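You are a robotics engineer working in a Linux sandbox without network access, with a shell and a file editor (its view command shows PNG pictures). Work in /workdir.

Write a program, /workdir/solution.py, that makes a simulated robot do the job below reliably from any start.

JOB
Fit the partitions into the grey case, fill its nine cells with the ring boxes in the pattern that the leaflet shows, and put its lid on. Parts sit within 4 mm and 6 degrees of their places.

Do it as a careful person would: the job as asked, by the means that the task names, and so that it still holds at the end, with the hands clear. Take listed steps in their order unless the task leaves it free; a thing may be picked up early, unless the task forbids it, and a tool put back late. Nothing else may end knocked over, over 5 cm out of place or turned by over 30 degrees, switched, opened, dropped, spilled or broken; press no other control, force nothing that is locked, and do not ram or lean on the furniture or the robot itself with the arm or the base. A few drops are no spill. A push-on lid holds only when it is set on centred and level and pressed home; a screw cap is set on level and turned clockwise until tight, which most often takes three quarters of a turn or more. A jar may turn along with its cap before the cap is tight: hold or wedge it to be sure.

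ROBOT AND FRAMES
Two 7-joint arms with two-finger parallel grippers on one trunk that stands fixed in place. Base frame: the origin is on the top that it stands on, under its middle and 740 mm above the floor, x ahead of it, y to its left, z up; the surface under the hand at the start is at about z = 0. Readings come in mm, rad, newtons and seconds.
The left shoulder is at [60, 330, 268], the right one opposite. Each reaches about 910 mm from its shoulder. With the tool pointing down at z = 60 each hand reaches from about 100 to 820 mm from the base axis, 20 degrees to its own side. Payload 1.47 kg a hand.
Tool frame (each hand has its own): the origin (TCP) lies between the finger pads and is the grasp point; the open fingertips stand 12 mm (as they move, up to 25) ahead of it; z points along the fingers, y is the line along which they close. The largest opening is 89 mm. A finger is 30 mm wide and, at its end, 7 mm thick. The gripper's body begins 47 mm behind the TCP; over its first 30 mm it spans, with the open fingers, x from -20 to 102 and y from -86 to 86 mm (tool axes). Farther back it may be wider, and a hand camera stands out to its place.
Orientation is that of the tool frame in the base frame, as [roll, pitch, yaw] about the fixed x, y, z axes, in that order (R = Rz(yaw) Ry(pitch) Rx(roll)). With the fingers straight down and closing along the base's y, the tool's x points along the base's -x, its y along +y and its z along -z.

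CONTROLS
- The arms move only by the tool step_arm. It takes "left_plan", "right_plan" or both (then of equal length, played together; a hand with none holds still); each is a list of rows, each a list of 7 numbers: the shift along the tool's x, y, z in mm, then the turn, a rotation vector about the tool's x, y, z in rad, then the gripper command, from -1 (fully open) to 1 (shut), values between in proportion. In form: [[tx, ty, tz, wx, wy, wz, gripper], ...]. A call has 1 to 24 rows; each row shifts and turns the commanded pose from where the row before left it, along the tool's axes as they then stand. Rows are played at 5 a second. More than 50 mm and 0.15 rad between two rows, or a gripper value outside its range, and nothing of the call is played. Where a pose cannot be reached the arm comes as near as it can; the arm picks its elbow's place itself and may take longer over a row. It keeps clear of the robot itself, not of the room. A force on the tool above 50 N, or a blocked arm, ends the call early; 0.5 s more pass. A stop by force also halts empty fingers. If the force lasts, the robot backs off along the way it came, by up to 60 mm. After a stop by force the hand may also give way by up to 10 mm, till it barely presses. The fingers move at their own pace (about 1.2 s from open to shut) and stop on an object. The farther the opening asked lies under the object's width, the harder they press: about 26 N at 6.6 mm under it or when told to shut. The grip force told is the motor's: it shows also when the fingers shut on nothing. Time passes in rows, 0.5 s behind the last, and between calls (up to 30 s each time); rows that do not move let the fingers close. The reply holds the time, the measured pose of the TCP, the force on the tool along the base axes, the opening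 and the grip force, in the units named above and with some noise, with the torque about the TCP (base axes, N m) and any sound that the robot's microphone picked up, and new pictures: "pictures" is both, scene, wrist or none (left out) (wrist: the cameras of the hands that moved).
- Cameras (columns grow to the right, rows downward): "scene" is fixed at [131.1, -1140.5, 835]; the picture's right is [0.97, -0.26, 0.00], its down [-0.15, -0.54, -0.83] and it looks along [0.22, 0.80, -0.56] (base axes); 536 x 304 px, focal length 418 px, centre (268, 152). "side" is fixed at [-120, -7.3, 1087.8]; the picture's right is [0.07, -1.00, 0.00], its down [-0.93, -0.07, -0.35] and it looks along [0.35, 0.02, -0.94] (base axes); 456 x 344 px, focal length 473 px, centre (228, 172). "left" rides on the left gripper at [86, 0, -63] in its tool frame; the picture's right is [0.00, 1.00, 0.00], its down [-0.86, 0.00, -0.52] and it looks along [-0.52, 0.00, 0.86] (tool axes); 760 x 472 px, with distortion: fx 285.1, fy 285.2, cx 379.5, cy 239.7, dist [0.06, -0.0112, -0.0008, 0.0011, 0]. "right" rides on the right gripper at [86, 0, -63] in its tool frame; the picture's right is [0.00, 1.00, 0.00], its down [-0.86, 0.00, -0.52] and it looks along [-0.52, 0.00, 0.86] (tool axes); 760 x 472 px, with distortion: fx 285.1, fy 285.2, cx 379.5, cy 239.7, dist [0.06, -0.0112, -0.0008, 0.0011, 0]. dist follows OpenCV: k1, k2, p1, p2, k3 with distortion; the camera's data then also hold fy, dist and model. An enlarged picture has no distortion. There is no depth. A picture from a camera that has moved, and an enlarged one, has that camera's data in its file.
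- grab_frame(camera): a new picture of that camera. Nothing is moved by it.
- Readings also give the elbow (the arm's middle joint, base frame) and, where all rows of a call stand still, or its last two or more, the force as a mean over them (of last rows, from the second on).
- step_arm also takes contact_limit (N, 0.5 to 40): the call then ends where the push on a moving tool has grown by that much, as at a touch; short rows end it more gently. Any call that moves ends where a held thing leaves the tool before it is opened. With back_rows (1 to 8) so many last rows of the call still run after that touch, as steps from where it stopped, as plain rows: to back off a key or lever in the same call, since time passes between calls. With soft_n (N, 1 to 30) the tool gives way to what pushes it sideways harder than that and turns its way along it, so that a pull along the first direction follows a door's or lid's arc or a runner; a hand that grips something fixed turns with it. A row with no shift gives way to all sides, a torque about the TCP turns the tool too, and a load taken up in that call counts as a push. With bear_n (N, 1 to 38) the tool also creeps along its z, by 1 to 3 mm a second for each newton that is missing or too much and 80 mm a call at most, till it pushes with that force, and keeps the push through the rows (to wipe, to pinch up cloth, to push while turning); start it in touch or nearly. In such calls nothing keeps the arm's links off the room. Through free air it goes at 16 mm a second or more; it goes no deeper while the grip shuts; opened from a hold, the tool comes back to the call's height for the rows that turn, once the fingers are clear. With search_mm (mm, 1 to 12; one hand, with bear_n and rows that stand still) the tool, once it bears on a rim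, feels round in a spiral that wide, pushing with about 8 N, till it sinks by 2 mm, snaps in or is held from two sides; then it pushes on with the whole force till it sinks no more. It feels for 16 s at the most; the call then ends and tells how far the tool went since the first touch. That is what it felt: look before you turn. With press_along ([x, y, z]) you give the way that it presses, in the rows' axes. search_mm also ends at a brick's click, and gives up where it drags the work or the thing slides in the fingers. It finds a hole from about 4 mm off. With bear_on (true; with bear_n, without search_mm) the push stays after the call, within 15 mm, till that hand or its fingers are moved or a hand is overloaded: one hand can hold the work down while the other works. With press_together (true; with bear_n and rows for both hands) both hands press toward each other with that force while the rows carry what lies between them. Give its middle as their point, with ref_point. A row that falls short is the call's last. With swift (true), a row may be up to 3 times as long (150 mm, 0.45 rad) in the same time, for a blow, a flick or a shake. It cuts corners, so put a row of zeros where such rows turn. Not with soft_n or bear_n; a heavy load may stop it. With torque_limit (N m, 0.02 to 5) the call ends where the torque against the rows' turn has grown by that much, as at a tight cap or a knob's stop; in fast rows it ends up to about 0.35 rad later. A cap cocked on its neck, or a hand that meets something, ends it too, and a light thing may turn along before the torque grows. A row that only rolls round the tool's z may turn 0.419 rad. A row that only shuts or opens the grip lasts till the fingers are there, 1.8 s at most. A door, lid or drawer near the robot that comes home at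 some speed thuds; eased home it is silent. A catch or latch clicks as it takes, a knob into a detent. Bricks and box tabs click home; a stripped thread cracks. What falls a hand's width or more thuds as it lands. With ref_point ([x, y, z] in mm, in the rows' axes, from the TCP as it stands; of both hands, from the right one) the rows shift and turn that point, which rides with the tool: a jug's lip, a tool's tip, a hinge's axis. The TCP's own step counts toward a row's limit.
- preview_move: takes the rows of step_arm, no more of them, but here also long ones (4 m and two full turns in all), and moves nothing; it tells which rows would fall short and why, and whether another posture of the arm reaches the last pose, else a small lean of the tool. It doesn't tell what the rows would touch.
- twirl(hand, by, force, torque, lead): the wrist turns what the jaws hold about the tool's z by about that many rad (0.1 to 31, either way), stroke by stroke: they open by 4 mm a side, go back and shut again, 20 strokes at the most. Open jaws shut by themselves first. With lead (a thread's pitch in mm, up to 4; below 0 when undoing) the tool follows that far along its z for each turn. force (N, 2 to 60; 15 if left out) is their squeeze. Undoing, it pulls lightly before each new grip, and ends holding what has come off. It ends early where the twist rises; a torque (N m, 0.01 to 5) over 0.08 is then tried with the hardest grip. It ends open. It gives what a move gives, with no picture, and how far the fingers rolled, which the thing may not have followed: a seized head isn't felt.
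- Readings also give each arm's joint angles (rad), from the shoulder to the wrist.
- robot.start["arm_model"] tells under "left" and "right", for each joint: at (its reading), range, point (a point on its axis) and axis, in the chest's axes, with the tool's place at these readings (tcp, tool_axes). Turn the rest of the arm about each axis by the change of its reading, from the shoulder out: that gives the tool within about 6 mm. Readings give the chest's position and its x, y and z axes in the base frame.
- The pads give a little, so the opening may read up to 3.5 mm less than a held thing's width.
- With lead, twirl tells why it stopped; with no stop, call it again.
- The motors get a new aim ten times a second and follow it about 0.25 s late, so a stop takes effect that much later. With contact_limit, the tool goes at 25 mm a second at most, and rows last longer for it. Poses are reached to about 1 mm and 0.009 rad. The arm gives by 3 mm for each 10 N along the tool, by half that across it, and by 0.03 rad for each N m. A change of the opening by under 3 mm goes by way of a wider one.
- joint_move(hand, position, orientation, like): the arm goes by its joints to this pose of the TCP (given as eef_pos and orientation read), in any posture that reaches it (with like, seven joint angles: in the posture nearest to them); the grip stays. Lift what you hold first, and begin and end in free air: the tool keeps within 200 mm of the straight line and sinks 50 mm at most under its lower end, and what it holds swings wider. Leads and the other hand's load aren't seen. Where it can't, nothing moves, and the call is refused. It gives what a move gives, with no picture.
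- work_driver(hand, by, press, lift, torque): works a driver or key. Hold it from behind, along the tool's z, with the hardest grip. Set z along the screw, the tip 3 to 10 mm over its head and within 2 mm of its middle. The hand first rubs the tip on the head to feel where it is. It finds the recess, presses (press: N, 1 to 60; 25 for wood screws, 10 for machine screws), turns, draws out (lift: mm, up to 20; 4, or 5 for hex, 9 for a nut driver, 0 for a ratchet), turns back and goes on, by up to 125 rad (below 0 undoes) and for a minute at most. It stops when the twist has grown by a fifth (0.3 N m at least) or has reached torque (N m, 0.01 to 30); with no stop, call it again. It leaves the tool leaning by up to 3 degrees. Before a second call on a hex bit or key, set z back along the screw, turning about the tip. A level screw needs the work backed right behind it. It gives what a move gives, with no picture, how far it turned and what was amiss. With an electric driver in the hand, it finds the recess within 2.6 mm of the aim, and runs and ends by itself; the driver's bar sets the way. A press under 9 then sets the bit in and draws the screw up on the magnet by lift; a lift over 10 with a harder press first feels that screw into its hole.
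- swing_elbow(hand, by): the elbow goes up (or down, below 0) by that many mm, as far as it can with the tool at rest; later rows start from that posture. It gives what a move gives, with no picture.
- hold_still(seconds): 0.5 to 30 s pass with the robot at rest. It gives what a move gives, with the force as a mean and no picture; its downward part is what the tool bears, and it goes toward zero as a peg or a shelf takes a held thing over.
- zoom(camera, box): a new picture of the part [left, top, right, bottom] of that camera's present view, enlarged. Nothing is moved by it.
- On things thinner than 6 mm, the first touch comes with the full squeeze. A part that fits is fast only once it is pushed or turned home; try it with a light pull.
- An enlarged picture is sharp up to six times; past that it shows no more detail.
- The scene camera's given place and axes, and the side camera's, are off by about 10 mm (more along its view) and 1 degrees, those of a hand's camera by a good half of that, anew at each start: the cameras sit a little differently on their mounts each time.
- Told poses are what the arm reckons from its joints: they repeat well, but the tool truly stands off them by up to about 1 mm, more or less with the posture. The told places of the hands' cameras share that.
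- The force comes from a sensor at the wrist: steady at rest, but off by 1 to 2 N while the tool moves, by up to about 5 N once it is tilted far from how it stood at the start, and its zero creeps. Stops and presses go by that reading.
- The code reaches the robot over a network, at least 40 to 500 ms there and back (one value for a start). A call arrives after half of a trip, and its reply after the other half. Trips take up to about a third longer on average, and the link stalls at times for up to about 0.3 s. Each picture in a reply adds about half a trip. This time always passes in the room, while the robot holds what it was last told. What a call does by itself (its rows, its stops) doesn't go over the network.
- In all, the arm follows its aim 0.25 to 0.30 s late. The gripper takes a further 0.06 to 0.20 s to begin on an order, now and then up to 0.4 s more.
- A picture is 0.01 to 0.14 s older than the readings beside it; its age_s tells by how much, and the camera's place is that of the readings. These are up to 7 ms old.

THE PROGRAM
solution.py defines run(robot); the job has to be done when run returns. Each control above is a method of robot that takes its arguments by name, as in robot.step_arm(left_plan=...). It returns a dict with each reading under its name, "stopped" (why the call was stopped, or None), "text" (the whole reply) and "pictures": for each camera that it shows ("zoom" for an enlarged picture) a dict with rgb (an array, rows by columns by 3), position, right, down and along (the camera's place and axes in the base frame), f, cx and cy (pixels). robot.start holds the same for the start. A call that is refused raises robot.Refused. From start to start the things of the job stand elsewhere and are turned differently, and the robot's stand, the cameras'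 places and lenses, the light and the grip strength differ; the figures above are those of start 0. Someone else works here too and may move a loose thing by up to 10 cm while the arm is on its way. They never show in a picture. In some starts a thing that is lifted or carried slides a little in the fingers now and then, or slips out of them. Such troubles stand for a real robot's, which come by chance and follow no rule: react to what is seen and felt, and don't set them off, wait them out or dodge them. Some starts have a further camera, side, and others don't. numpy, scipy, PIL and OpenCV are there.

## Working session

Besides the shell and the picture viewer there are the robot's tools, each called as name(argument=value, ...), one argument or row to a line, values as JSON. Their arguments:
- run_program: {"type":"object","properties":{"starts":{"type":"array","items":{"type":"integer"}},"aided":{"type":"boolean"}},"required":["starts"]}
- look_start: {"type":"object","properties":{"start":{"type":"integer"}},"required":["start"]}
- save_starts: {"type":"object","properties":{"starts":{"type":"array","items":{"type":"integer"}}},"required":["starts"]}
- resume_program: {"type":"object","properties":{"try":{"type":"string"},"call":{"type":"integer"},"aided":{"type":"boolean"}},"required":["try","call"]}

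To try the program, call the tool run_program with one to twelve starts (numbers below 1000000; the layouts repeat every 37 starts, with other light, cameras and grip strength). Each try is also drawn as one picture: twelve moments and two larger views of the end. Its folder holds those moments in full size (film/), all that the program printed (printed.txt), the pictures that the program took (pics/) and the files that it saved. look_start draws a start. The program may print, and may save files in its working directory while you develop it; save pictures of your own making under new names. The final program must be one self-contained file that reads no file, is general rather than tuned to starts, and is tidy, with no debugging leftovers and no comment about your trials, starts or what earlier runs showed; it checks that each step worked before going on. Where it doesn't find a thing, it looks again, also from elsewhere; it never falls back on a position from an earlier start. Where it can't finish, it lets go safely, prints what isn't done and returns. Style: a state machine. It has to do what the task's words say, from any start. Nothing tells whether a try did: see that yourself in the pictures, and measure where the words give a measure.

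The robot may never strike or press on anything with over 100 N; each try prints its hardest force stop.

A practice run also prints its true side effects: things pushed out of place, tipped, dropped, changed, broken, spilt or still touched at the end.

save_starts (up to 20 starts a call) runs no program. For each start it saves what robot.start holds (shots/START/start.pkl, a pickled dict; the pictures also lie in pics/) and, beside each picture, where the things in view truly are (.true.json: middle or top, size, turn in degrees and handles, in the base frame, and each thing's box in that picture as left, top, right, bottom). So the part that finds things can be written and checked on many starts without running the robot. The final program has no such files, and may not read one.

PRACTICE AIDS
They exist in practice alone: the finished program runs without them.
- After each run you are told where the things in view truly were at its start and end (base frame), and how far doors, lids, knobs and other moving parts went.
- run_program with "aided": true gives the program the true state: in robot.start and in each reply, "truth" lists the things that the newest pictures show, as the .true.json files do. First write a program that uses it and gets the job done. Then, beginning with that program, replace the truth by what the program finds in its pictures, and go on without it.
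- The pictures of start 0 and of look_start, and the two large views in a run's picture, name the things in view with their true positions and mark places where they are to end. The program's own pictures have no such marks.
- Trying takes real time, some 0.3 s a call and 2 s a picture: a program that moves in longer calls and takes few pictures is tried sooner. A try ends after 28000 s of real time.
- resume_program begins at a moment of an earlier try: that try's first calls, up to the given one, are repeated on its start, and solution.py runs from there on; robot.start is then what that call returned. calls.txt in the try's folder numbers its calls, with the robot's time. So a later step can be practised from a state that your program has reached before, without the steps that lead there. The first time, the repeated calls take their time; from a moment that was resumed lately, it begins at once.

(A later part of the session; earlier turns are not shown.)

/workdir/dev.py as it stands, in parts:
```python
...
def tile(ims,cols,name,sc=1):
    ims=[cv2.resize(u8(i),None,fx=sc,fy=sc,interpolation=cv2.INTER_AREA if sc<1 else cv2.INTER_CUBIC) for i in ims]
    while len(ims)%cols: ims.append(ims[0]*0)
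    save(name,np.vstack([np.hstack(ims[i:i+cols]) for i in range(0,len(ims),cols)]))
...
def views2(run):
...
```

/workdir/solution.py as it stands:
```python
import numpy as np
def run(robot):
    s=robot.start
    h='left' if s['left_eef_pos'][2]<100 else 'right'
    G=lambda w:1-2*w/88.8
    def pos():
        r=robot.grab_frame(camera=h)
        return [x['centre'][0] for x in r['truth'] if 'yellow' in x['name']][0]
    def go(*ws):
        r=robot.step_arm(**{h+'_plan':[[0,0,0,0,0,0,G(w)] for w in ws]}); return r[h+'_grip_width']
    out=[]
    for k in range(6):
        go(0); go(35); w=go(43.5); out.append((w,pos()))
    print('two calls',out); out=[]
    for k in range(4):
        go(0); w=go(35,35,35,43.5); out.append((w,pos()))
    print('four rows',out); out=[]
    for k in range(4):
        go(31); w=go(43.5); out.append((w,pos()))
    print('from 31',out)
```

resume_program(
  try="016_start86",
  call=196,
  aided=true,
)

```text
start 86: the program ran to its end; ended at 453 s after 48 calls; force stops 0; side effects: none; picture: runs/020_start86/film.png
truly, at the start (base frame, mm): long partition middle [229.0, -365.0, 17.0], turned -90.0 degrees; short partition middle [297.0, -365.0, 17.0], turned -90.0 degrees; long partition middle [263.0, -365.0, 17.0], turned -90.0 degrees; short partition middle [330.0, -357.0, 17.0], turned -90.0 degrees; red ring box middle [224.0, 170.0, 20.0], turned 179.0 degrees; green ring box middle [440.0, 251.0, 20.0], turned -159.0 degrees; blue ring box middle [265.0, 52.0, 20.0], turned -164.0 degrees; cream ring box middle [356.0, 181.0, 20.0], turned -145.0 degrees; yellow ring box middle [345.0, 95.0, 20.0], turned 8.0 degrees; cream ring box middle [121.0, 243.0, 20.0], turned -179.0 degrees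; blue ring box middle [122.0, -44.0, 20.0], turned -61.0 degrees; green ring box middle [206.0, -146.0, 20.0], turned -134.0 degrees; red ring box middle [399.0, 326.0, 20.0], turned 81.0 degrees; window lid middle [530.0, -424.0, 24.0], turned -63.0 degrees; case leaflet middle [588.0, -36.0, 133.0], turned -84.0 degrees; trade case middle [365.0, -110.0, 13.0], turned -90.0 degrees
truly, at the end (base frame, mm): long partition middle [336.0, -111.0, 14.0], turned -90.0 degrees; short partition middle [364.0, -145.0, 14.0], turned 0.0 degrees; long partition middle [392.0, -111.0, 14.0], turned -90.0 degrees; short partition middle [364.0, -77.0, 14.0], turned 0.0 degrees; red ring box middle [420.0, -179.0, 23.0], turned 90.0 degrees; green ring box middle [421.0, -112.0, 23.0], turned 90.0 degrees; blue ring box middle [420.0, -44.0, 23.0], turned 90.0 degrees; cream ring box middle [364.0, -44.0, 23.0], turned -90.0 degrees; yellow ring box middle [368.0, -113.0, 23.0], turned -90.0 degrees; cream ring box middle [121.0, 243.0, 20.0], turned -179.0 degrees; blue ring box middle [122.0, -44.0, 20.0], turned -61.0 degrees; green ring box middle [307.0, -112.0, 23.0], turned -90.0 degrees; red ring box middle [307.0, -43.0, 23.0], turned 90.0 degrees; window lid middle [530.0, -424.0, 24.0], turned -63.0 degrees; trade case middle [365.0, -111.0, 13.0], turned -90.0 degrees; case leaflet middle [588.0, -36.0, 133.0], turned -84.0 degrees
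two calls [(43.5, 364.0), (43.5, 365.0), (43.5, 365.0), (43.5, 365.0), (43.5, 365.0), (43.5, 365.0)]
four rows [(43.5, 368.0), (43.5, 368.0), (43.5, 368.0), (43.5, 368.0)]
from 31 [(43.2, 368.0), (43.2, 368.0), (43.2, 368.0), (43.2, 368.0)]
```

```bash
cd /workdir && python - <<'E'
from dev import *
L=views2('016_start90')
for i in (21,22,23,24):
    print(i,[(x['name'],x['centre'],x['yaw'],x.get('size')) for x in L[i]['truth'] if 'partition' in x['name']])
tile([L[i]['view']().rgb*1.25 for i in (20,22,23,24)],2,'a.png')
E
sed -n 76,84p runs/016_start90/calls.txt
```

```text
21 [('long partition', [288.0, -109.0, 14.0], 90.0, [199.0, 3.0, 22.0]), ('short partition', [247.0, -365.0, 17.0], -90.0, [163.0, 3.0, 22.0]), ('long partition', [344.0, -109.0, 14.0], -90.0, [199.0, 3.0, 22.0]), ('short partition', [316.0, -75.0, 14.0], 0.0, [163.0, 3.0, 22.0])]
22 [('long partition', [288.0, -109.0, 14.0], 90.0, [199.0, 3.0, 22.0]), ('short partition', [266.0, -338.0, 26.0], -102.0, [163.0, 3.0, 22.0]), ('long partition', [344.0, -109.0, 14.0], -90.0, [199.0, 3.0, 22.0]), ('short partition', [316.0, -75.0, 14.0], 0.0, [163.0, 3.0, 22.0])]
23 [('long partition', [288.0, -109.0, 14.0], 90.0, [199.0, 3.0, 22.0]), ('short partition', [266.0, -338.0, 26.0], -102.0, [163.0, 3.0, 22.0]), ('long partition', [344.0, -109.0, 14.0], -90.0, [199.0, 3.0, 22.0]), ('short partition', [316.0, -75.0, 14.0], 0.0, [163.0, 3.0, 22.0])]
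24 [('long partition', [288.0, -109.0, 14.0], 90.0, [199.0, 3.0, 22.0]), ('short partition', [266.0, -338.0, 26.0], -102.0, [163.0, 3.0, 22.0]), ('long partition', [344.0, -109.0, 14.0], -90.0, [199.0, 3.0, 22.0]), ('short partition', [316.0, -75.0, 14.0], 0.0, [163.0, 3.0, 22.0])]
76 166.4 s step_arm
77 166.4 s grab_frame
78 167.7 s step_arm
79 170.8 s step_arm
80 173.1 s joint_move
81 174.3 s step_arm
82 175.5 s step_arm
83 176.7 s joint_move
84 176.7 s grab_frame
```

View /workdir/tmp/a.png

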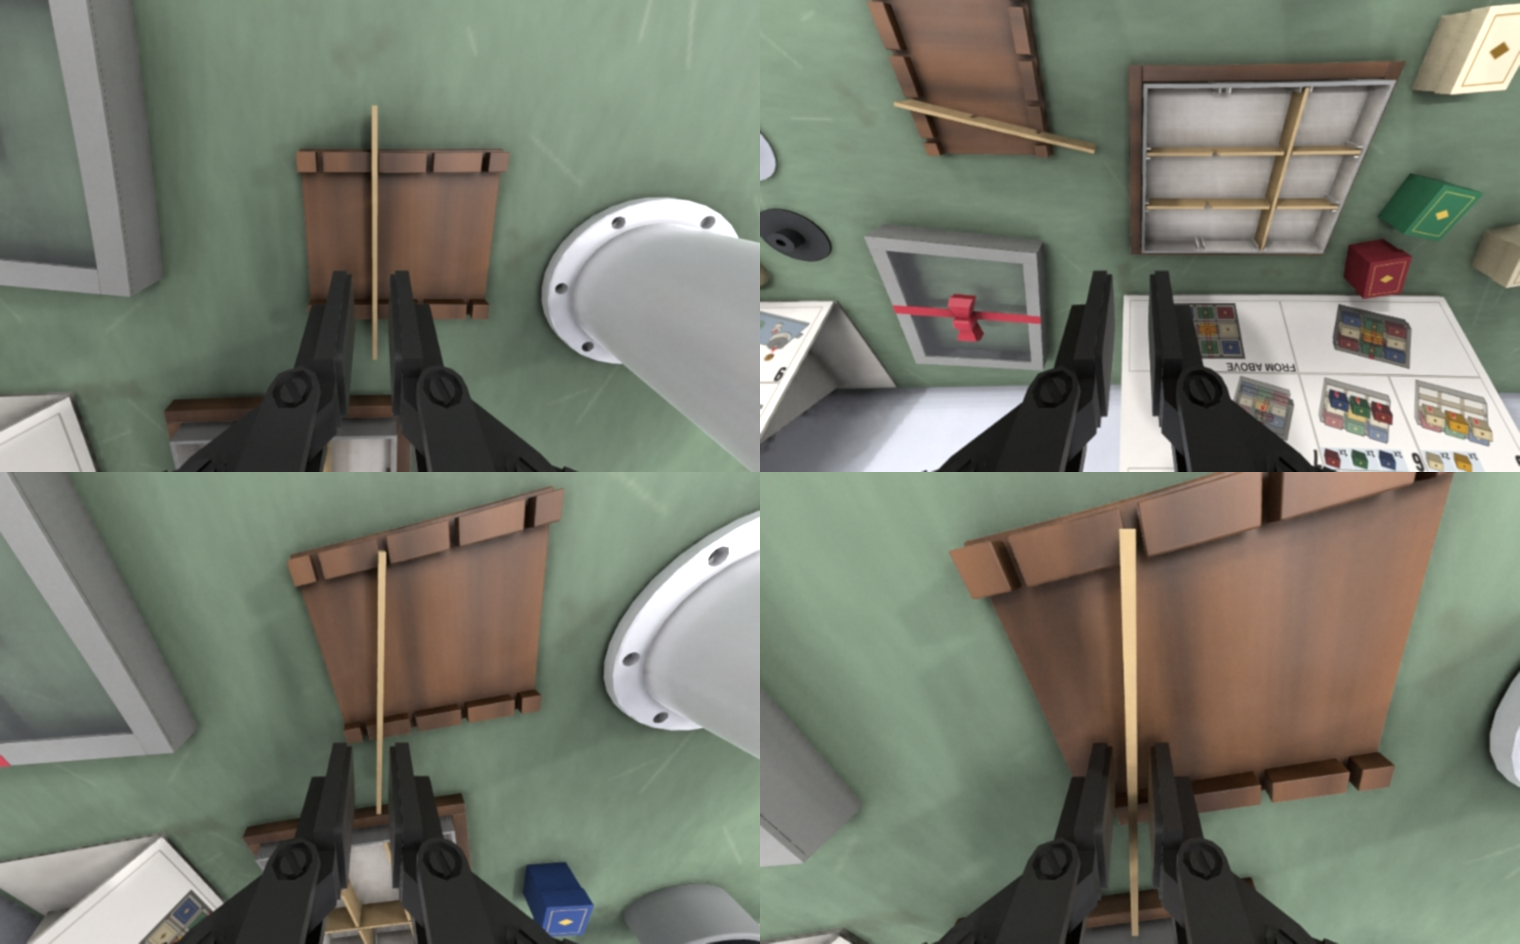

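```bash
cd /workdir && ls && wc -l src/* && cat mkdev.sh mkfinal.sh tools.py
```

```text
dev.py
e1.py
e2.py
e3.py
e4.py
e5.py
e6.py
e7.py
e8.py
fake.py
mk.sh
mk2.sh
mk3.sh
mkdev.sh
mkexp.sh
mkfinal.sh
mont.py
pics
rep.sh
runs
shots
solution.py
src
start0
t1.py
t_a.py
t_b.py
t_b2.py
t_box.py
t_c.py
t_cal.py
t_case.py
t_d.py
t_e.py
t_f.py
t_flat.py
t_ik.py
t_m2.py
t_meas.py
t_plan.py
t_route.py
t_route2.py
t_sk.py
t_track.py
t_track2.py
tail.py
tmp
tools.py
xlib.py
  107 src/a_geom.py
   94 src/b_kin.py
  182 src/c_room.py
   95 src/d_arm.py
  191 src/e_parts.py
   99 src/f_plan.py
  153 src/g_view.py
  155 src/h_fit.py
   78 src/i_see.py
   78 src/j_boxes.py
  104 src/k_flat.py
   80 src/l_survey.py
  452 src/m_job.py
 1868 total
#!/bin/bash
cd /workdir; cat src/[a-m]_*.py tail.py > solution.py; python -m pyflakes solution.py 2>/dev/null; python -c "import ast;ast.parse(open('solution.py').read())"
#!/bin/bash
cd /workdir; cat src/[a-m]_*.py > solution.py; python -c "import ast;ast.parse(open('solution.py').read())"
import pickle, json, glob, numpy as np, cv2
def load(i):
    s=pickle.load(open(f'/workdir/shots/{i}/start.pkl','rb'))
    th={}
    T=[]
    for f in glob.glob(f'/workdir/shots/{i}/pics/*.true.json'):
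        for t in json.load(open(f))['things']:
            k=(t['name'],tuple(t['centre']))
            if k not in th:
                th[k]=t; T.append(t)
    return s,T
def save(name,rgb):
    cv2.imwrite('/workdir/tmp/'+name, cv2.cvtColor(np.ascontiguousarray(rgb),cv2.COLOR_RGB2BGR))
def proj(cam,P):
    P=np.asarray(P,float); d=P-np.asarray(cam['position'])
    z=d@np.asarray(cam['along']); z=np.where(z<1,np.nan,z)
    x=d@np.asarray(cam['right'])/z; y=d@np.asarray(cam['down'])/z
    if 'dist' in cam:
        k1,k2,p1,p2,k3=cam['dist']; r2=x*x+y*y; r2=np.where(r2>3.2,np.nan,r2); k=1+k1*r2+k2*r2**2+k3*r2**3
        x,y=x*k+2*p1*x*y+p2*(r2+2*x*x), y*k+p1*(r2+2*y*y)+2*p2*x*y
    return np.stack([cam['f']*x+cam['cx'],cam.get('fy',cam['f'])*y+cam['cy']],-1)
def warp(cam,O,U,V,w,h):
    u,v=np.meshgrid(np.arange(w),np.arange(h))
    P=np.asarray(O)+u[...,None]*np.asarray(U)+v[...,None]*np.asarray(V)
    q=np.nan_to_num(proj(cam,P),nan=-10).astype(np.float32)
    return cv2.remap(cam['rgb'],q[...,0],q[...,1],cv2.INTER_CUBIC)
def pic(path):
    c=json.load(open(path+'.json')); c['rgb']=cv2.cvtColor(cv2.imread(path+'.png'),cv2.COLOR_BGR2RGB)
    for k in ('position','right','down','along'): c[k]=np.array(c[k])
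    return c
def runlog(run):
    import os
    d='/workdir/runs/'+run
    L=pickle.load(open(d+'/log.pkl','rb'))
    F=[(f[:-5],json.load(open(f))) for f in sorted(glob.glob(d+'/pics/*.json')) if 'true' not in f and not os.path.basename(f).startswith('000')]
    F=[f for f in F if 'zoom' not in f[0]]
    assert len(F)==len(L),(len(F),len(L))
    for r,(f,j) in zip(L,F): r['file']=f
    return L
def src(*names,g=None):
    for f in sorted(glob.glob('/workdir/src/*.py')):
        if f.split('/')[-1][0] in names[0]: exec(compile(open(f).read(),f,'exec'),g)
def sub(f,a,b,n=1):
    s=open('/workdir/src/'+f).read(); assert s.count(a)>=1,(f,a); assert n==0 or s.count(a)==n,(f,a,s.count(a)); open('/workdir/src/'+f,'w').write(s.replace(a,b))
```

```bash
cd /workdir && cat src/a_geom.py src/b_kin.py src/c_room.py src/d_arm.py
```

```text
"""Packs the ring box case: partitions, nine ring boxes, lid."""
import functools
import itertools
import math

import cv2
import numpy as np
from scipy.optimize import least_squares
from scipy.spatial.transform import Rotation

# Lengths are in mm, angles in rad, places in the base frame unless a name says otherwise.

UP = np.array([0.0, 0.0, 1.0])


# ---------------------------------------------------------------- poses

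def rot(vector):
    return cv2.Rodrigues(np.asarray(vector, float).reshape(3, 1))[0]


def rotvec(matrix):
    skew = np.array([matrix[2, 1] - matrix[1, 2], matrix[0, 2] - matrix[2, 0], matrix[1, 0] - matrix[0, 1]]) / 2
    sine, cosine = math.sqrt(skew @ skew), (np.trace(matrix) - 1) / 2
    if cosine < 0:
        return Rotation.from_matrix(matrix).as_rotvec()
    return skew * (math.atan2(sine, cosine) / sine if sine > 1e-9 else 1.0)


def pose(position=(0, 0, 0), matrix=None):
    result = np.eye(4)
    result[:3, 3] = position
    if matrix is not None:
        result[:3, :3] = matrix
    return result


def flat_pose(x, y, z, yaw):
    return pose((x, y, z), rot((0, 0, yaw)))


def nudge(six):
    """The pose made of a shift and a rotation vector."""
    return pose(six[:3], rot(six[3:6]))


def inverse(p):
    return pose(-p[:3, :3].T @ p[:3, 3], p[:3, :3].T)


def apply(p, points):
    return np.asarray(points, float) @ p[:3, :3].T + p[:3, 3]


def shifted(p, shift):
    return pose(p[:3, 3] + shift, p[:3, :3])


def raised(p, height):
    return shifted(p, UP * height)


def yaw_of(p):
    return math.atan2(p[1, 0], p[0, 0])


def tilt_of(p):
    return math.acos(min(1.0, max(-1.0, p[2, 2])))


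def wrap(angle, period=2 * math.pi):
    return (angle + period / 2) % period - period / 2


def apart(a, b):
    """Distance and angle between two poses."""
    return np.linalg.norm(a[:3, 3] - b[:3, 3]), np.linalg.norm(rotvec(a[:3, :3].T @ b[:3, :3]))


def turned_like(place, other):
    """Every part looks the same after half a turn: of its two poses, the one that is nearer to the other pose."""
    return place if place[:3, 0] @ other[:3, 0] >= 0 else place @ flat_pose(0, 0, 0, math.pi)


def levelled(p, z=None):
    return flat_pose(p[0, 3], p[1, 3], p[2, 3] if z is None else z, yaw_of(p))


def camera_pose(picture):
    left, _, right = np.linalg.svd(np.array([picture["right"], picture["down"], picture["along"]], float).T)
    return pose(picture["position"], left @ right)


def tool_down(yaw, lean=0.0):
    """Fingers down; the camera sits on the side opposite to yaw, and lean swings the fingers away from it."""
    return rot((0, 0, yaw)) @ rot((0, -lean, 0)) @ np.diag([-1.0, 1.0, -1.0])


def line_points(a, b, spacing):
    a, b = np.asarray(a, float), np.asarray(b, float)
    count = max(2, int(round(np.linalg.norm(b - a) / spacing)) + 1)
    return a + np.linspace(0, 1, count)[:, None] * (b - a)


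def rectangle(half_x, half_y, z):
    return np.array([[half_x, half_y, z], [-half_x, half_y, z], [-half_x, -half_y, z], [half_x, -half_y, z]], float)


# ---------------------------------------------------------------- arm kinematics

def turns(axis, angles):
    """A stack of rotations about y (axis 1) or z (axis 2)."""
    angles = np.asarray(angles, float)
    i, j = (axis + 1) % 3, (axis + 2) % 3
    result = np.zeros(angles.shape + (3, 3))
    result[..., axis, axis] = 1
    result[..., i, i] = result[..., j, j] = np.cos(angles)
    result[..., j, i] = np.sin(angles)
    result[..., i, j] = -result[..., j, i]
    return result


class Chain:
    """One arm. With all joints at zero it stands upright and its axes run along z, y, z, y, z, y, z."""

    def __init__(self, model, chest):
        frame, points, axes = pose(chest), [], []
        for point, axis, at in zip(model["point"], model["axis"], model["at"]):
            axis = np.array(axis) / np.linalg.norm(axis)
            points.append(apply(frame, point))
            axes.append(frame[:3, :3] @ axis)
            frame = frame @ pose(point) @ pose(matrix=rot(-axis * at)) @ pose(-np.array(point))
        plane = np.array([1.0, 0.0, 1.0])
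        self.sign = np.array([np.sign(axis[2 - i % 2]) for i, axis in enumerate(axes)])
        self.low, self.high = np.array(model["range"]).T
        self.shoulder = points[0]
        self.upper = (points[3] - points[0]) * plane
        self.fore = (points[4] - points[3]) * plane
        self.hand = (apply(frame, model["tcp"]) - points[4]) * plane
        self.mount = np.round(frame[:3, :3] @ np.array(model["tool_axes"]).T)

    def forward(self, joints):
        """Link rotations (n, 7, 3, 3) and the places of elbow, wrist and TCP for a stack of postures."""
        angles = np.atleast_2d(joints) * self.sign
        links = list(itertools.accumulate((turns(2 - i % 2, angles[:, i]) for i in range(7)), np.matmul))
        elbow = self.shoulder + links[2] @ self.upper
        wrist = elbow + links[3] @ self.fore
        return np.stack(links, 1), elbow, wrist, wrist + links[5] @ self.hand

    def tool(self, joints):
        links, _, _, tcp = self.forward(joints)
        return pose(tcp[0], links[0, 6] @ self.mount)

    def postures(self, target, margin=0.04):
        """All postures that reach the pose, sampled along the last joint."""
        last = np.arange(self.low[6], self.high[6], 0.025)
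        sixth = target[:3, :3] @ self.mount.T @ turns(2, -last)
        span = target[:3, 3] - sixth @ self.hand - self.shoulder
        length = np.linalg.norm(span, axis=1)
        along, hinge = span / length[:, None], sixth[:, :, 1]
        a, b = np.linalg.norm(self.upper), np.linalg.norm(self.fore)
        found = []
        with np.errstate(invalid="ignore", divide="ignore"):
            bend = (np.arccos((length ** 2 - a * a - b * b) / (2 * a * b))
                    + math.atan2(self.upper[0], self.upper[2]) - math.atan2(self.fore[0], self.fore[2]))
            inner = self.upper + turns(1, bend) @ self.fore
            slant = np.arctan2(inner[:, 0], inner[:, 2])
            overlap = (hinge * along).sum(1)
            size = np.sqrt(1 - overlap ** 2)
            first = (hinge - overlap[:, None] * along) / size[:, None]
            swivel = np.arccos(-overlap / (size * np.tan(bend - slant)))
            for side in (1, -1):
                across = np.cos(swivel)[:, None] * first + side * np.sin(swivel)[:, None] * np.cross(along, first)
                third = np.stack([across, np.cross(along, across), along], 2) @ turns(1, -slant)
                rest = (third @ turns(1, bend)).transpose(0, 2, 1) @ sixth
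                for lean in (1, -1):
                    found.append(np.stack([
                        np.arctan2(lean * third[:, 1, 2], lean * third[:, 0, 2]), lean * np.arccos(third[:, 2, 2]),
                        np.arctan2(lean * third[:, 2, 1], -lean * third[:, 2, 0]), bend,
                        np.arctan2(-rest[:, 0, 1], rest[:, 1, 1]), np.arctan2(-rest[:, 2, 0], rest[:, 2, 2]),
                        last], 1) * self.sign)
            found = np.concatenate(found)
            return found[((found > self.low + margin) & (found < self.high - margin)).all(1)]

    def follow(self, joints, target):
        """The posture that small joint steps lead to on the way to a nearby pose; None if it is out of reach."""
        joints = np.array(joints, float)
        for _ in range(40):
            links, elbow, wrist, tcp = (part[0] for part in self.forward(joints))
            error = np.r_[(target[:3, 3] - tcp) / 300, rotvec(target[:3, :3] @ (links[6] @ self.mount).T)]
            size = np.linalg.norm(error)
            if size < 2e-4:
                return joints
            axes = np.array([links[i][:, 2 - i % 2] for i in range(7)]) * self.sign[:, None]
            levers = tcp - np.array([self.shoulder] * 3 + [elbow, wrist, wrist, tcp])
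            jacobian = np.hstack([np.cross(axes, levers) / 300, axes]).T
            joints += jacobian.T @ np.linalg.solve(jacobian @ jacobian.T + 1e-4 * np.eye(6), error * min(1, 0.12 / size))
            if (joints < self.low).any() or (joints > self.high).any():
                break
        return None


# ---------------------------------------------------------------- clearance

MAX_OPENING = 88.8
# link, joint that it is measured from (shoulder, elbow, wrist), x, y, z, radius; the left arm is the mirror image
ARM_BALLS = np.array([
    (0, 0, 0, 0, -262, 62), (0, 0, 0, 0, -200, 48), (0, 0, 0, 0, -150, 48), (0, 0, 0, 0, -100, 48),
    (0, 0, 0, 0, -50, 48), (0, 0, 0, 0, 0, 52), (1, 0, 0, 70, 0, 54), (1, 0, 0, 65, 95, 54), (1, 0, 0, 0, 110, 50),
    (1, 0, 0, 0, 180, 48), (2, 1, -52, 0, -50, 48), (2, 1, 0, 0, 0, 52), (3, 1, 0, -70, 0, 52),
    (3, 1, -72, -65, 65, 52), (3, 1, -77, 0, 75, 50), (3, 1, -77, 0, 160, 45), (4, 2, 0, -20, -130, 40),
    (4, 2, 0, -55, -75, 38), (4, 2, 0, -62, 0, 44), (5, 2, 0, 0, 0, 52), (5, 2, -76, 0, -15, 44),
    (5, 2, -76, 0, 35, 42), (5, 2, -76, 0, 85, 42)], float)
FOOT, FAR_LINKS = slice(0, 7), slice(16, None)
POST_BALLS = np.array([(0, 0, 25, 52), (25, 0, 90, 38), (-45, 0, 90, 48), (-120, 0, 810, 80)]
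                      + [(*p, 32) for p in line_points((-40, 0, 130), (-150, 0, 720), 50)], float)


def tip_reach(opening):
    """How far the fingertips stand ahead of the TCP."""
    return float(np.interp(opening, (0, 22, 40, 53, 67, 89), (24.6, 25.0, 24.0, 22.3, 19.4, 14.5)))


def tool_balls(opening):
    """Fingers, gripper and camera as balls (x, y, z, radius) in the tool frame."""
    y, z = opening / 2, tip_reach(opening)
    finger = [(x, y + dy, z - dz, 1) for x in (-14, -5, 5, 14) for dy, dz in ((1, 1), (6, 1), (1, 11), (13, 8.7))]
    finger += [(x, y + 7, z - dz, 7) for x in (-8, 8) for dz in (24, 36)]
    finger += [(0, y + 11, z - 46, 14), (0, y + 26, z - 61, 17), (0, y / 2 + 30, -75, 20), (0, 18, -105, 36)]
    finger = np.array(finger, float)
    rest = [(0, 0, -140, 42), (86, 0, -71, 25), (70, 0, -105, 18), (48, 0, -130, 18)]
    return np.vstack([finger, finger * (1, -1, 1, 1), rest])


def hull_balls(opening):
    """The rougher shape by which the robot keeps the tool clear of itself."""
    side = np.array([(0, opening / 2, 12, 18), (0, opening / 2 + 6, -20, 20), (0, 62, -58, 26), (0, 42, -100, 40)], float)
    return np.vstack([side, side * (1, -1, 1, 1), [(0, 0, -140, 44), (86, 0, -71, 28), (55, 0, -115, 25)]])


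def moved_balls(p, balls):
    return np.column_stack([apply(p, balls[:, :3]), balls[:, 3]])


def block_balls(half):
    """Points over the faces of a block, as balls of no size."""
    grid = np.array(list(itertools.product(*(np.linspace(-h, h, 2 + int(h / 16)) for h in half))))
    return np.column_stack([grid, np.zeros(len(grid))])


def ball_gap(balls, others):
    """Least gap between each set of balls in a stack and the other balls."""
    a, b = balls[..., :3], others[..., :3]
    square = (a * a).sum(-1)[..., :, None] + (b * b).sum(-1)[..., None, :] - 2 * a @ np.swapaxes(b, -1, -2)
    return ((np.sqrt(np.abs(square)) - others[..., None, :, 3]).min(-1) - balls[..., 3]).min(-1)


def block_gap(balls, blocks):
    """Least gap between each set of balls in a stack and the blocks, given as (pose, half sizes)."""
    least = np.full(balls.shape[:-2], 1000.0)
    flat = balls.reshape(-1, 4).T.copy()
    for place, half in blocks:
        outside = np.abs(place[:3, :3].T @ (flat[:3] - place[:3, 3:])) - half[:, None]
        distance = np.sqrt((np.maximum(outside, 0) ** 2).sum(0)) + np.minimum(outside.max(0), 0)
        least = np.minimum(least, (distance - flat[3]).reshape(balls.shape[:-1]).min(-1))
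    return least


def arm_balls(chain, joints):
    """The balls of the links and the poses of the tool for a stack of postures."""
    links, elbow, wrist, tcp = chain.forward(joints)
    origins = np.stack([np.broadcast_to(chain.shoulder, elbow.shape), elbow, wrist], 1)
    local = ARM_BALLS[:, 2:5] * (1, chain.sign[0], 1)
    centres = origins[:, ARM_BALLS[:, 1].astype(int)] + np.einsum(
        "nkij,kj->nki", links[:, ARM_BALLS[:, 0].astype(int)], local)
    radii = np.broadcast_to(ARM_BALLS[:, 5:], centres.shape[:2] + (1,))
    return np.concatenate([centres, radii], 2), links[:, 6] @ chain.mount, tcp


def all_balls(chain, joints, tool):
    """The balls of the links and those of the tool for a stack of postures."""
    links, turn, tcp = arm_balls(chain, joints)
    centres = tcp[:, None] + tool[:, :3] @ turn.transpose(0, 2, 1)
    return links, np.concatenate([centres, np.broadcast_to(tool[:, 3:], centres.shape[:2] + (1,))], 2)


class Space:
    """The room that one arm has: walls, the rest of the robot, leaflet stands and low things."""

    # from the walls, the table top, the post, the arms; links and tool from the stands; tool from low things
    MARGINS = np.array([32.0, 130.0, 5.0, 26.0, 25.0, 25.0, 10.0])

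    def __init__(self, chain, opening, load, walls, stands, things, other_arm):
        self.chain, self.walls, self.stands, self.things, self.other_arm = chain, walls, stands, things, other_arm
        rough = np.vstack([hull_balls(opening), load[::3]])
        self.tool, self.rough = np.vstack([rough, tool_balls(opening), load]), len(rough)

    def slack(self, joints, arm_only=False):
        """By how much each posture is clear beyond each margin."""
        links, tool = all_balls(self.chain, joints, self.tool[:self.rough] if arm_only else self.tool)
        moving, rough, fine = links[:, FOOT.stop - 1:], tool[:, :self.rough], tool[:, self.rough:]
        both = np.concatenate([moving, rough], 1)
        arms = np.min([ball_gap(np.concatenate([links[:, FAR_LINKS], rough], 1), links[:, FOOT]),
                       ball_gap(rough, links[:, 7:18]) + 16, ball_gap(both, self.other_arm)], 0)
        gaps = [block_gap(both, self.walls), moving[:, :, 2].min(1), ball_gap(both, POST_BALLS), arms,
                block_gap(moving, self.stands)]
        if not arm_only:
            gaps += [block_gap(fine, self.stands), block_gap(fine, self.things)]
        return np.column_stack(gaps) - self.MARGINS[:len(gaps)]

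    def crowding(self, joints):
        """The cost of each posture for coming near something. The robot guards itself, so that margin may be cut."""
        slack = self.slack(joints, arm_only=True)
        return np.where((slack > (0, 0, 0, -14, 0)).all(1), 2.0 * np.exp(-np.maximum(slack.min(1), -14) / 12), np.inf)

    def best_postures(self, target, near=None, count=3):
        """A few clear postures for the pose, unlike each other, as (cost, joints), the best first."""
        found = self.chain.postures(target)[::2]
        if not len(found):
            return []
        to_limit = np.minimum(found - self.chain.low, self.chain.high - found)
        cost = ((600 - self.chain.forward(found)[1][:, 2]) / 300 + 0.25 * found[:, 2] ** 2 + 0.25 * found[:, 4] ** 2
                + 1.5 * np.exp(-to_limit / 0.2).sum(1) + 3.0 * np.exp(-np.abs(found[:, 5]) / 0.2)
                + 1.5 * np.exp(-(found[:, 3] - 0.4) / 0.25))
        if near is not None:
            cost += 0.15 * np.abs(found - near).sum(1)
        keep = cost < cost.min() + 3.5
        found, cost = found[keep], cost[keep] + self.crowding(found[keep])
        best = []
        while len(best) < count and np.isfinite(cost.min()):
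            best.append((cost.min(), found[cost.argmin()]))
            cost[np.abs(found - best[-1][1]).max(1) < 0.6] = np.inf
        return best

    def passable(self, way, floor):
        for a, b in zip(way, way[1:]):
            between = line_points(a, b, 0.04)
            if (self.slack(between[::6]) < floor).any() or (self.slack(between) < floor).any():
                return False
        return True

    def route(self, start, goal, retry=0):
        """Postures to go through, by straight joint moves; None if no way is found. Each retry gives another way."""
        floor = np.minimum(0.0, self.slack(np.array([start, goal])).min(0) - 2)
        ends = [(start, goal)]
        for height in (0, 25, 60, 130, 220):
            if height:
                lifted = [self.chain.follow(q, raised(self.chain.tool(q), height)) for q in (start, goal)]
                ends.append(tuple(old if new is None else new for old, new in zip(ends[-1], lifted)))
            a, b = ends[-1]
            low = [self.chain.tool(q)[2, 3] for q in (a, b)]
            middle = self.chain.tool((a + b) / 2)
            bowed = self.chain.follow((a + b) / 2, raised(middle, max(0.0, max(low) - middle[2, 3])))
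            for way in ([start, a, b, goal], [start, a, bowed, b, goal]):
                if retry < 2 and height >= 100 * retry and all(q is not None for q in way) and self.passable(way, floor):
                    return way[1:]
        trees = [[[end[0], lifted] for lifted in end if self.passable([end[0], lifted], floor)] for end in zip(*ends)]
        way = self.wander(trees, floor, np.random.default_rng(retry))
        return None if way is None else self.shortened(way, floor)[1:]

    def wander(self, trees, floor, dice):
        """Grows the lists of clear ways that lead out from both ends, ever more widely, till two of them meet."""
        start, goal = (tree[0][0] for tree in trees)
        for attempt in range(900):
            grown, other = trees[attempt % 2], trees[1 - attempt % 2]
            target = start + (goal - start) * dice.random() + dice.normal(0, 0.25 + min(1.2, attempt / 150), 7)
            target = np.clip(target, self.chain.low + 0.1, self.chain.high - 0.1)
            way = min(grown, key=lambda way: math.dist(way[-1], target))
            target = way[-1] + (target - way[-1]) * min(1.0, 1.2 / math.dist(way[-1], target))
            if self.slack(target[None]).min() > 5 and self.passable([way[-1], target], floor):
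                grown.append(way + [target])
                rest = min(other, key=lambda way: math.dist(way[-1], target))
                if self.passable([target, rest[-1]], floor):
                    return (grown[-1] + rest[::-1])[::1 - 2 * (attempt % 2)]
        return None

    def shortened(self, way, floor):
        """The way without the postures that can be skipped; the lifted ones at its ends stay."""
        short, last = way[:2], 1
        while last < len(way) - 2:
            last = next(i for i in range(len(way) - 2, last, -1) if i == last + 1 or self.passable([way[last], way[i]], floor))
            short.append(way[last])
        return short + way[-1:]

# ---------------------------------------------------------------- moving

class Trouble(Exception):
    """A step did not work; the state that tried it may look again and retry."""


class Arm:
    """One arm with its gripper: keeps the newest readings and plays moves."""

    def __init__(self, robot, name, readings):
        self.robot, self.name, self.readings = robot, name, readings
        self.chain = Chain(robot.start["arm_model"][name], robot.start["chest position"])
        self.opening = MAX_OPENING
        self.load = np.zeros((0, 4))
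        self.mount = inverse(self.pose) @ camera_pose(robot.start["pictures"][name])
        self.mount_error = np.zeros(6)
        self.calibrated = False
        self.gains = None
        self.case = None  # where this arm's camera found the case
        self.parking = None
        self.aim = self.pose

    def reading(self, key):
        return np.array(self.readings[f"{self.name}_{key}"], float)

    @property
    def pose(self):
        return pose(self.reading("eef_pos"), Rotation.from_euler("xyz", self.reading("orientation")).as_matrix())

    @property
    def joints(self):
        return self.reading("joint angles")

    @property
    def width(self):
        return float(self.reading("grip_width"))

    def choose_parking(self, walls):
        """High over its own side, with the shoulder's bulge turned to the back; it leans away from a near wall."""
        side = self.chain.sign[0]
        for lean in (-0.1, 0.12, 0.22):
            self.parking = np.array([1.45 * side, lean, -1.45 * side, 1.25, 0.0, 1.9, -1.6 * side]) * self.chain.sign
            if block_gap(arm_balls(self.chain, self.parking)[0], walls)[0] > 50:
                break

    def note(self, reply):
        self.readings.update(reply)
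        return reply

    def play(self, rows, **options):
        command = float(np.clip(1 - 2 * self.opening / MAX_OPENING, -1, 1))
        plan = [[float(value) for value in row] + [command] for row in rows]
        return self.note(self.robot.step_arm(**{f"{self.name}_plan": plan}, **options))

    def rows_through(self, targets, step):
        rows = []
        for start, end in zip([self.aim, *targets], targets):
            turn, shift = rotvec(start[:3, :3].T @ end[:3, :3]), end[:3, 3] - start[:3, 3]
            count = math.ceil(max(1, np.linalg.norm(shift) / step, np.linalg.norm(turn) / min(0.1, step / 150)))
            rows += [np.r_[(start[:3, :3] @ rot(turn * i / count)).T @ shift / count, turn / count] for i in range(count)]
        return rows

    def glide(self, *targets, step=20.0, **options):
        """Goes straight from pose to pose; tells whether it got to the last one."""
        rows = self.rows_through(targets, step)
        for first in range(0, len(rows), 24):
            if self.play(rows[first:first + 24], **options)["stopped"]:
                self.aim = self.pose
                return False
        distance, angle = apart(self.pose, targets[-1])
        arrived = distance < 3 and angle < 0.03
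        self.aim = targets[-1] if arrived else self.pose
        return arrived

    def grip(self, opening):
        self.opening = opening
        self.play([np.zeros(6)])

    def joint_move(self, joints):
        target = self.chain.tool(joints)
        reply = self.note(self.robot.joint_move(
            hand=self.name, position=target[:3, 3].tolist(), like=np.asarray(joints).tolist(),
            orientation=Rotation.from_matrix(target[:3, :3]).as_euler("xyz").tolist()))
        self.aim = self.pose if reply["stopped"] else target
        return not reply["stopped"]

    def legs(self, start, goal):
        """Splits a joint move until the tool keeps near the straight line between the ends of each part."""
        path = self.chain.forward(start + np.linspace(0, 1, 9)[:, None] * (goal - start))[3]
        stray = np.linalg.norm(path - (path[0] + np.linspace(0, 1, 9)[:, None] * (path[-1] - path[0])), axis=1)
        if stray.max() < 120 and path[:, 2].min() > min(path[0, 2], path[-1, 2]) - 30:
            return [goal] if np.abs(goal - start).max() > 0.004 else []
        return self.legs(start, (start + goal) / 2) + self.legs((start + goal) / 2, goal)
```

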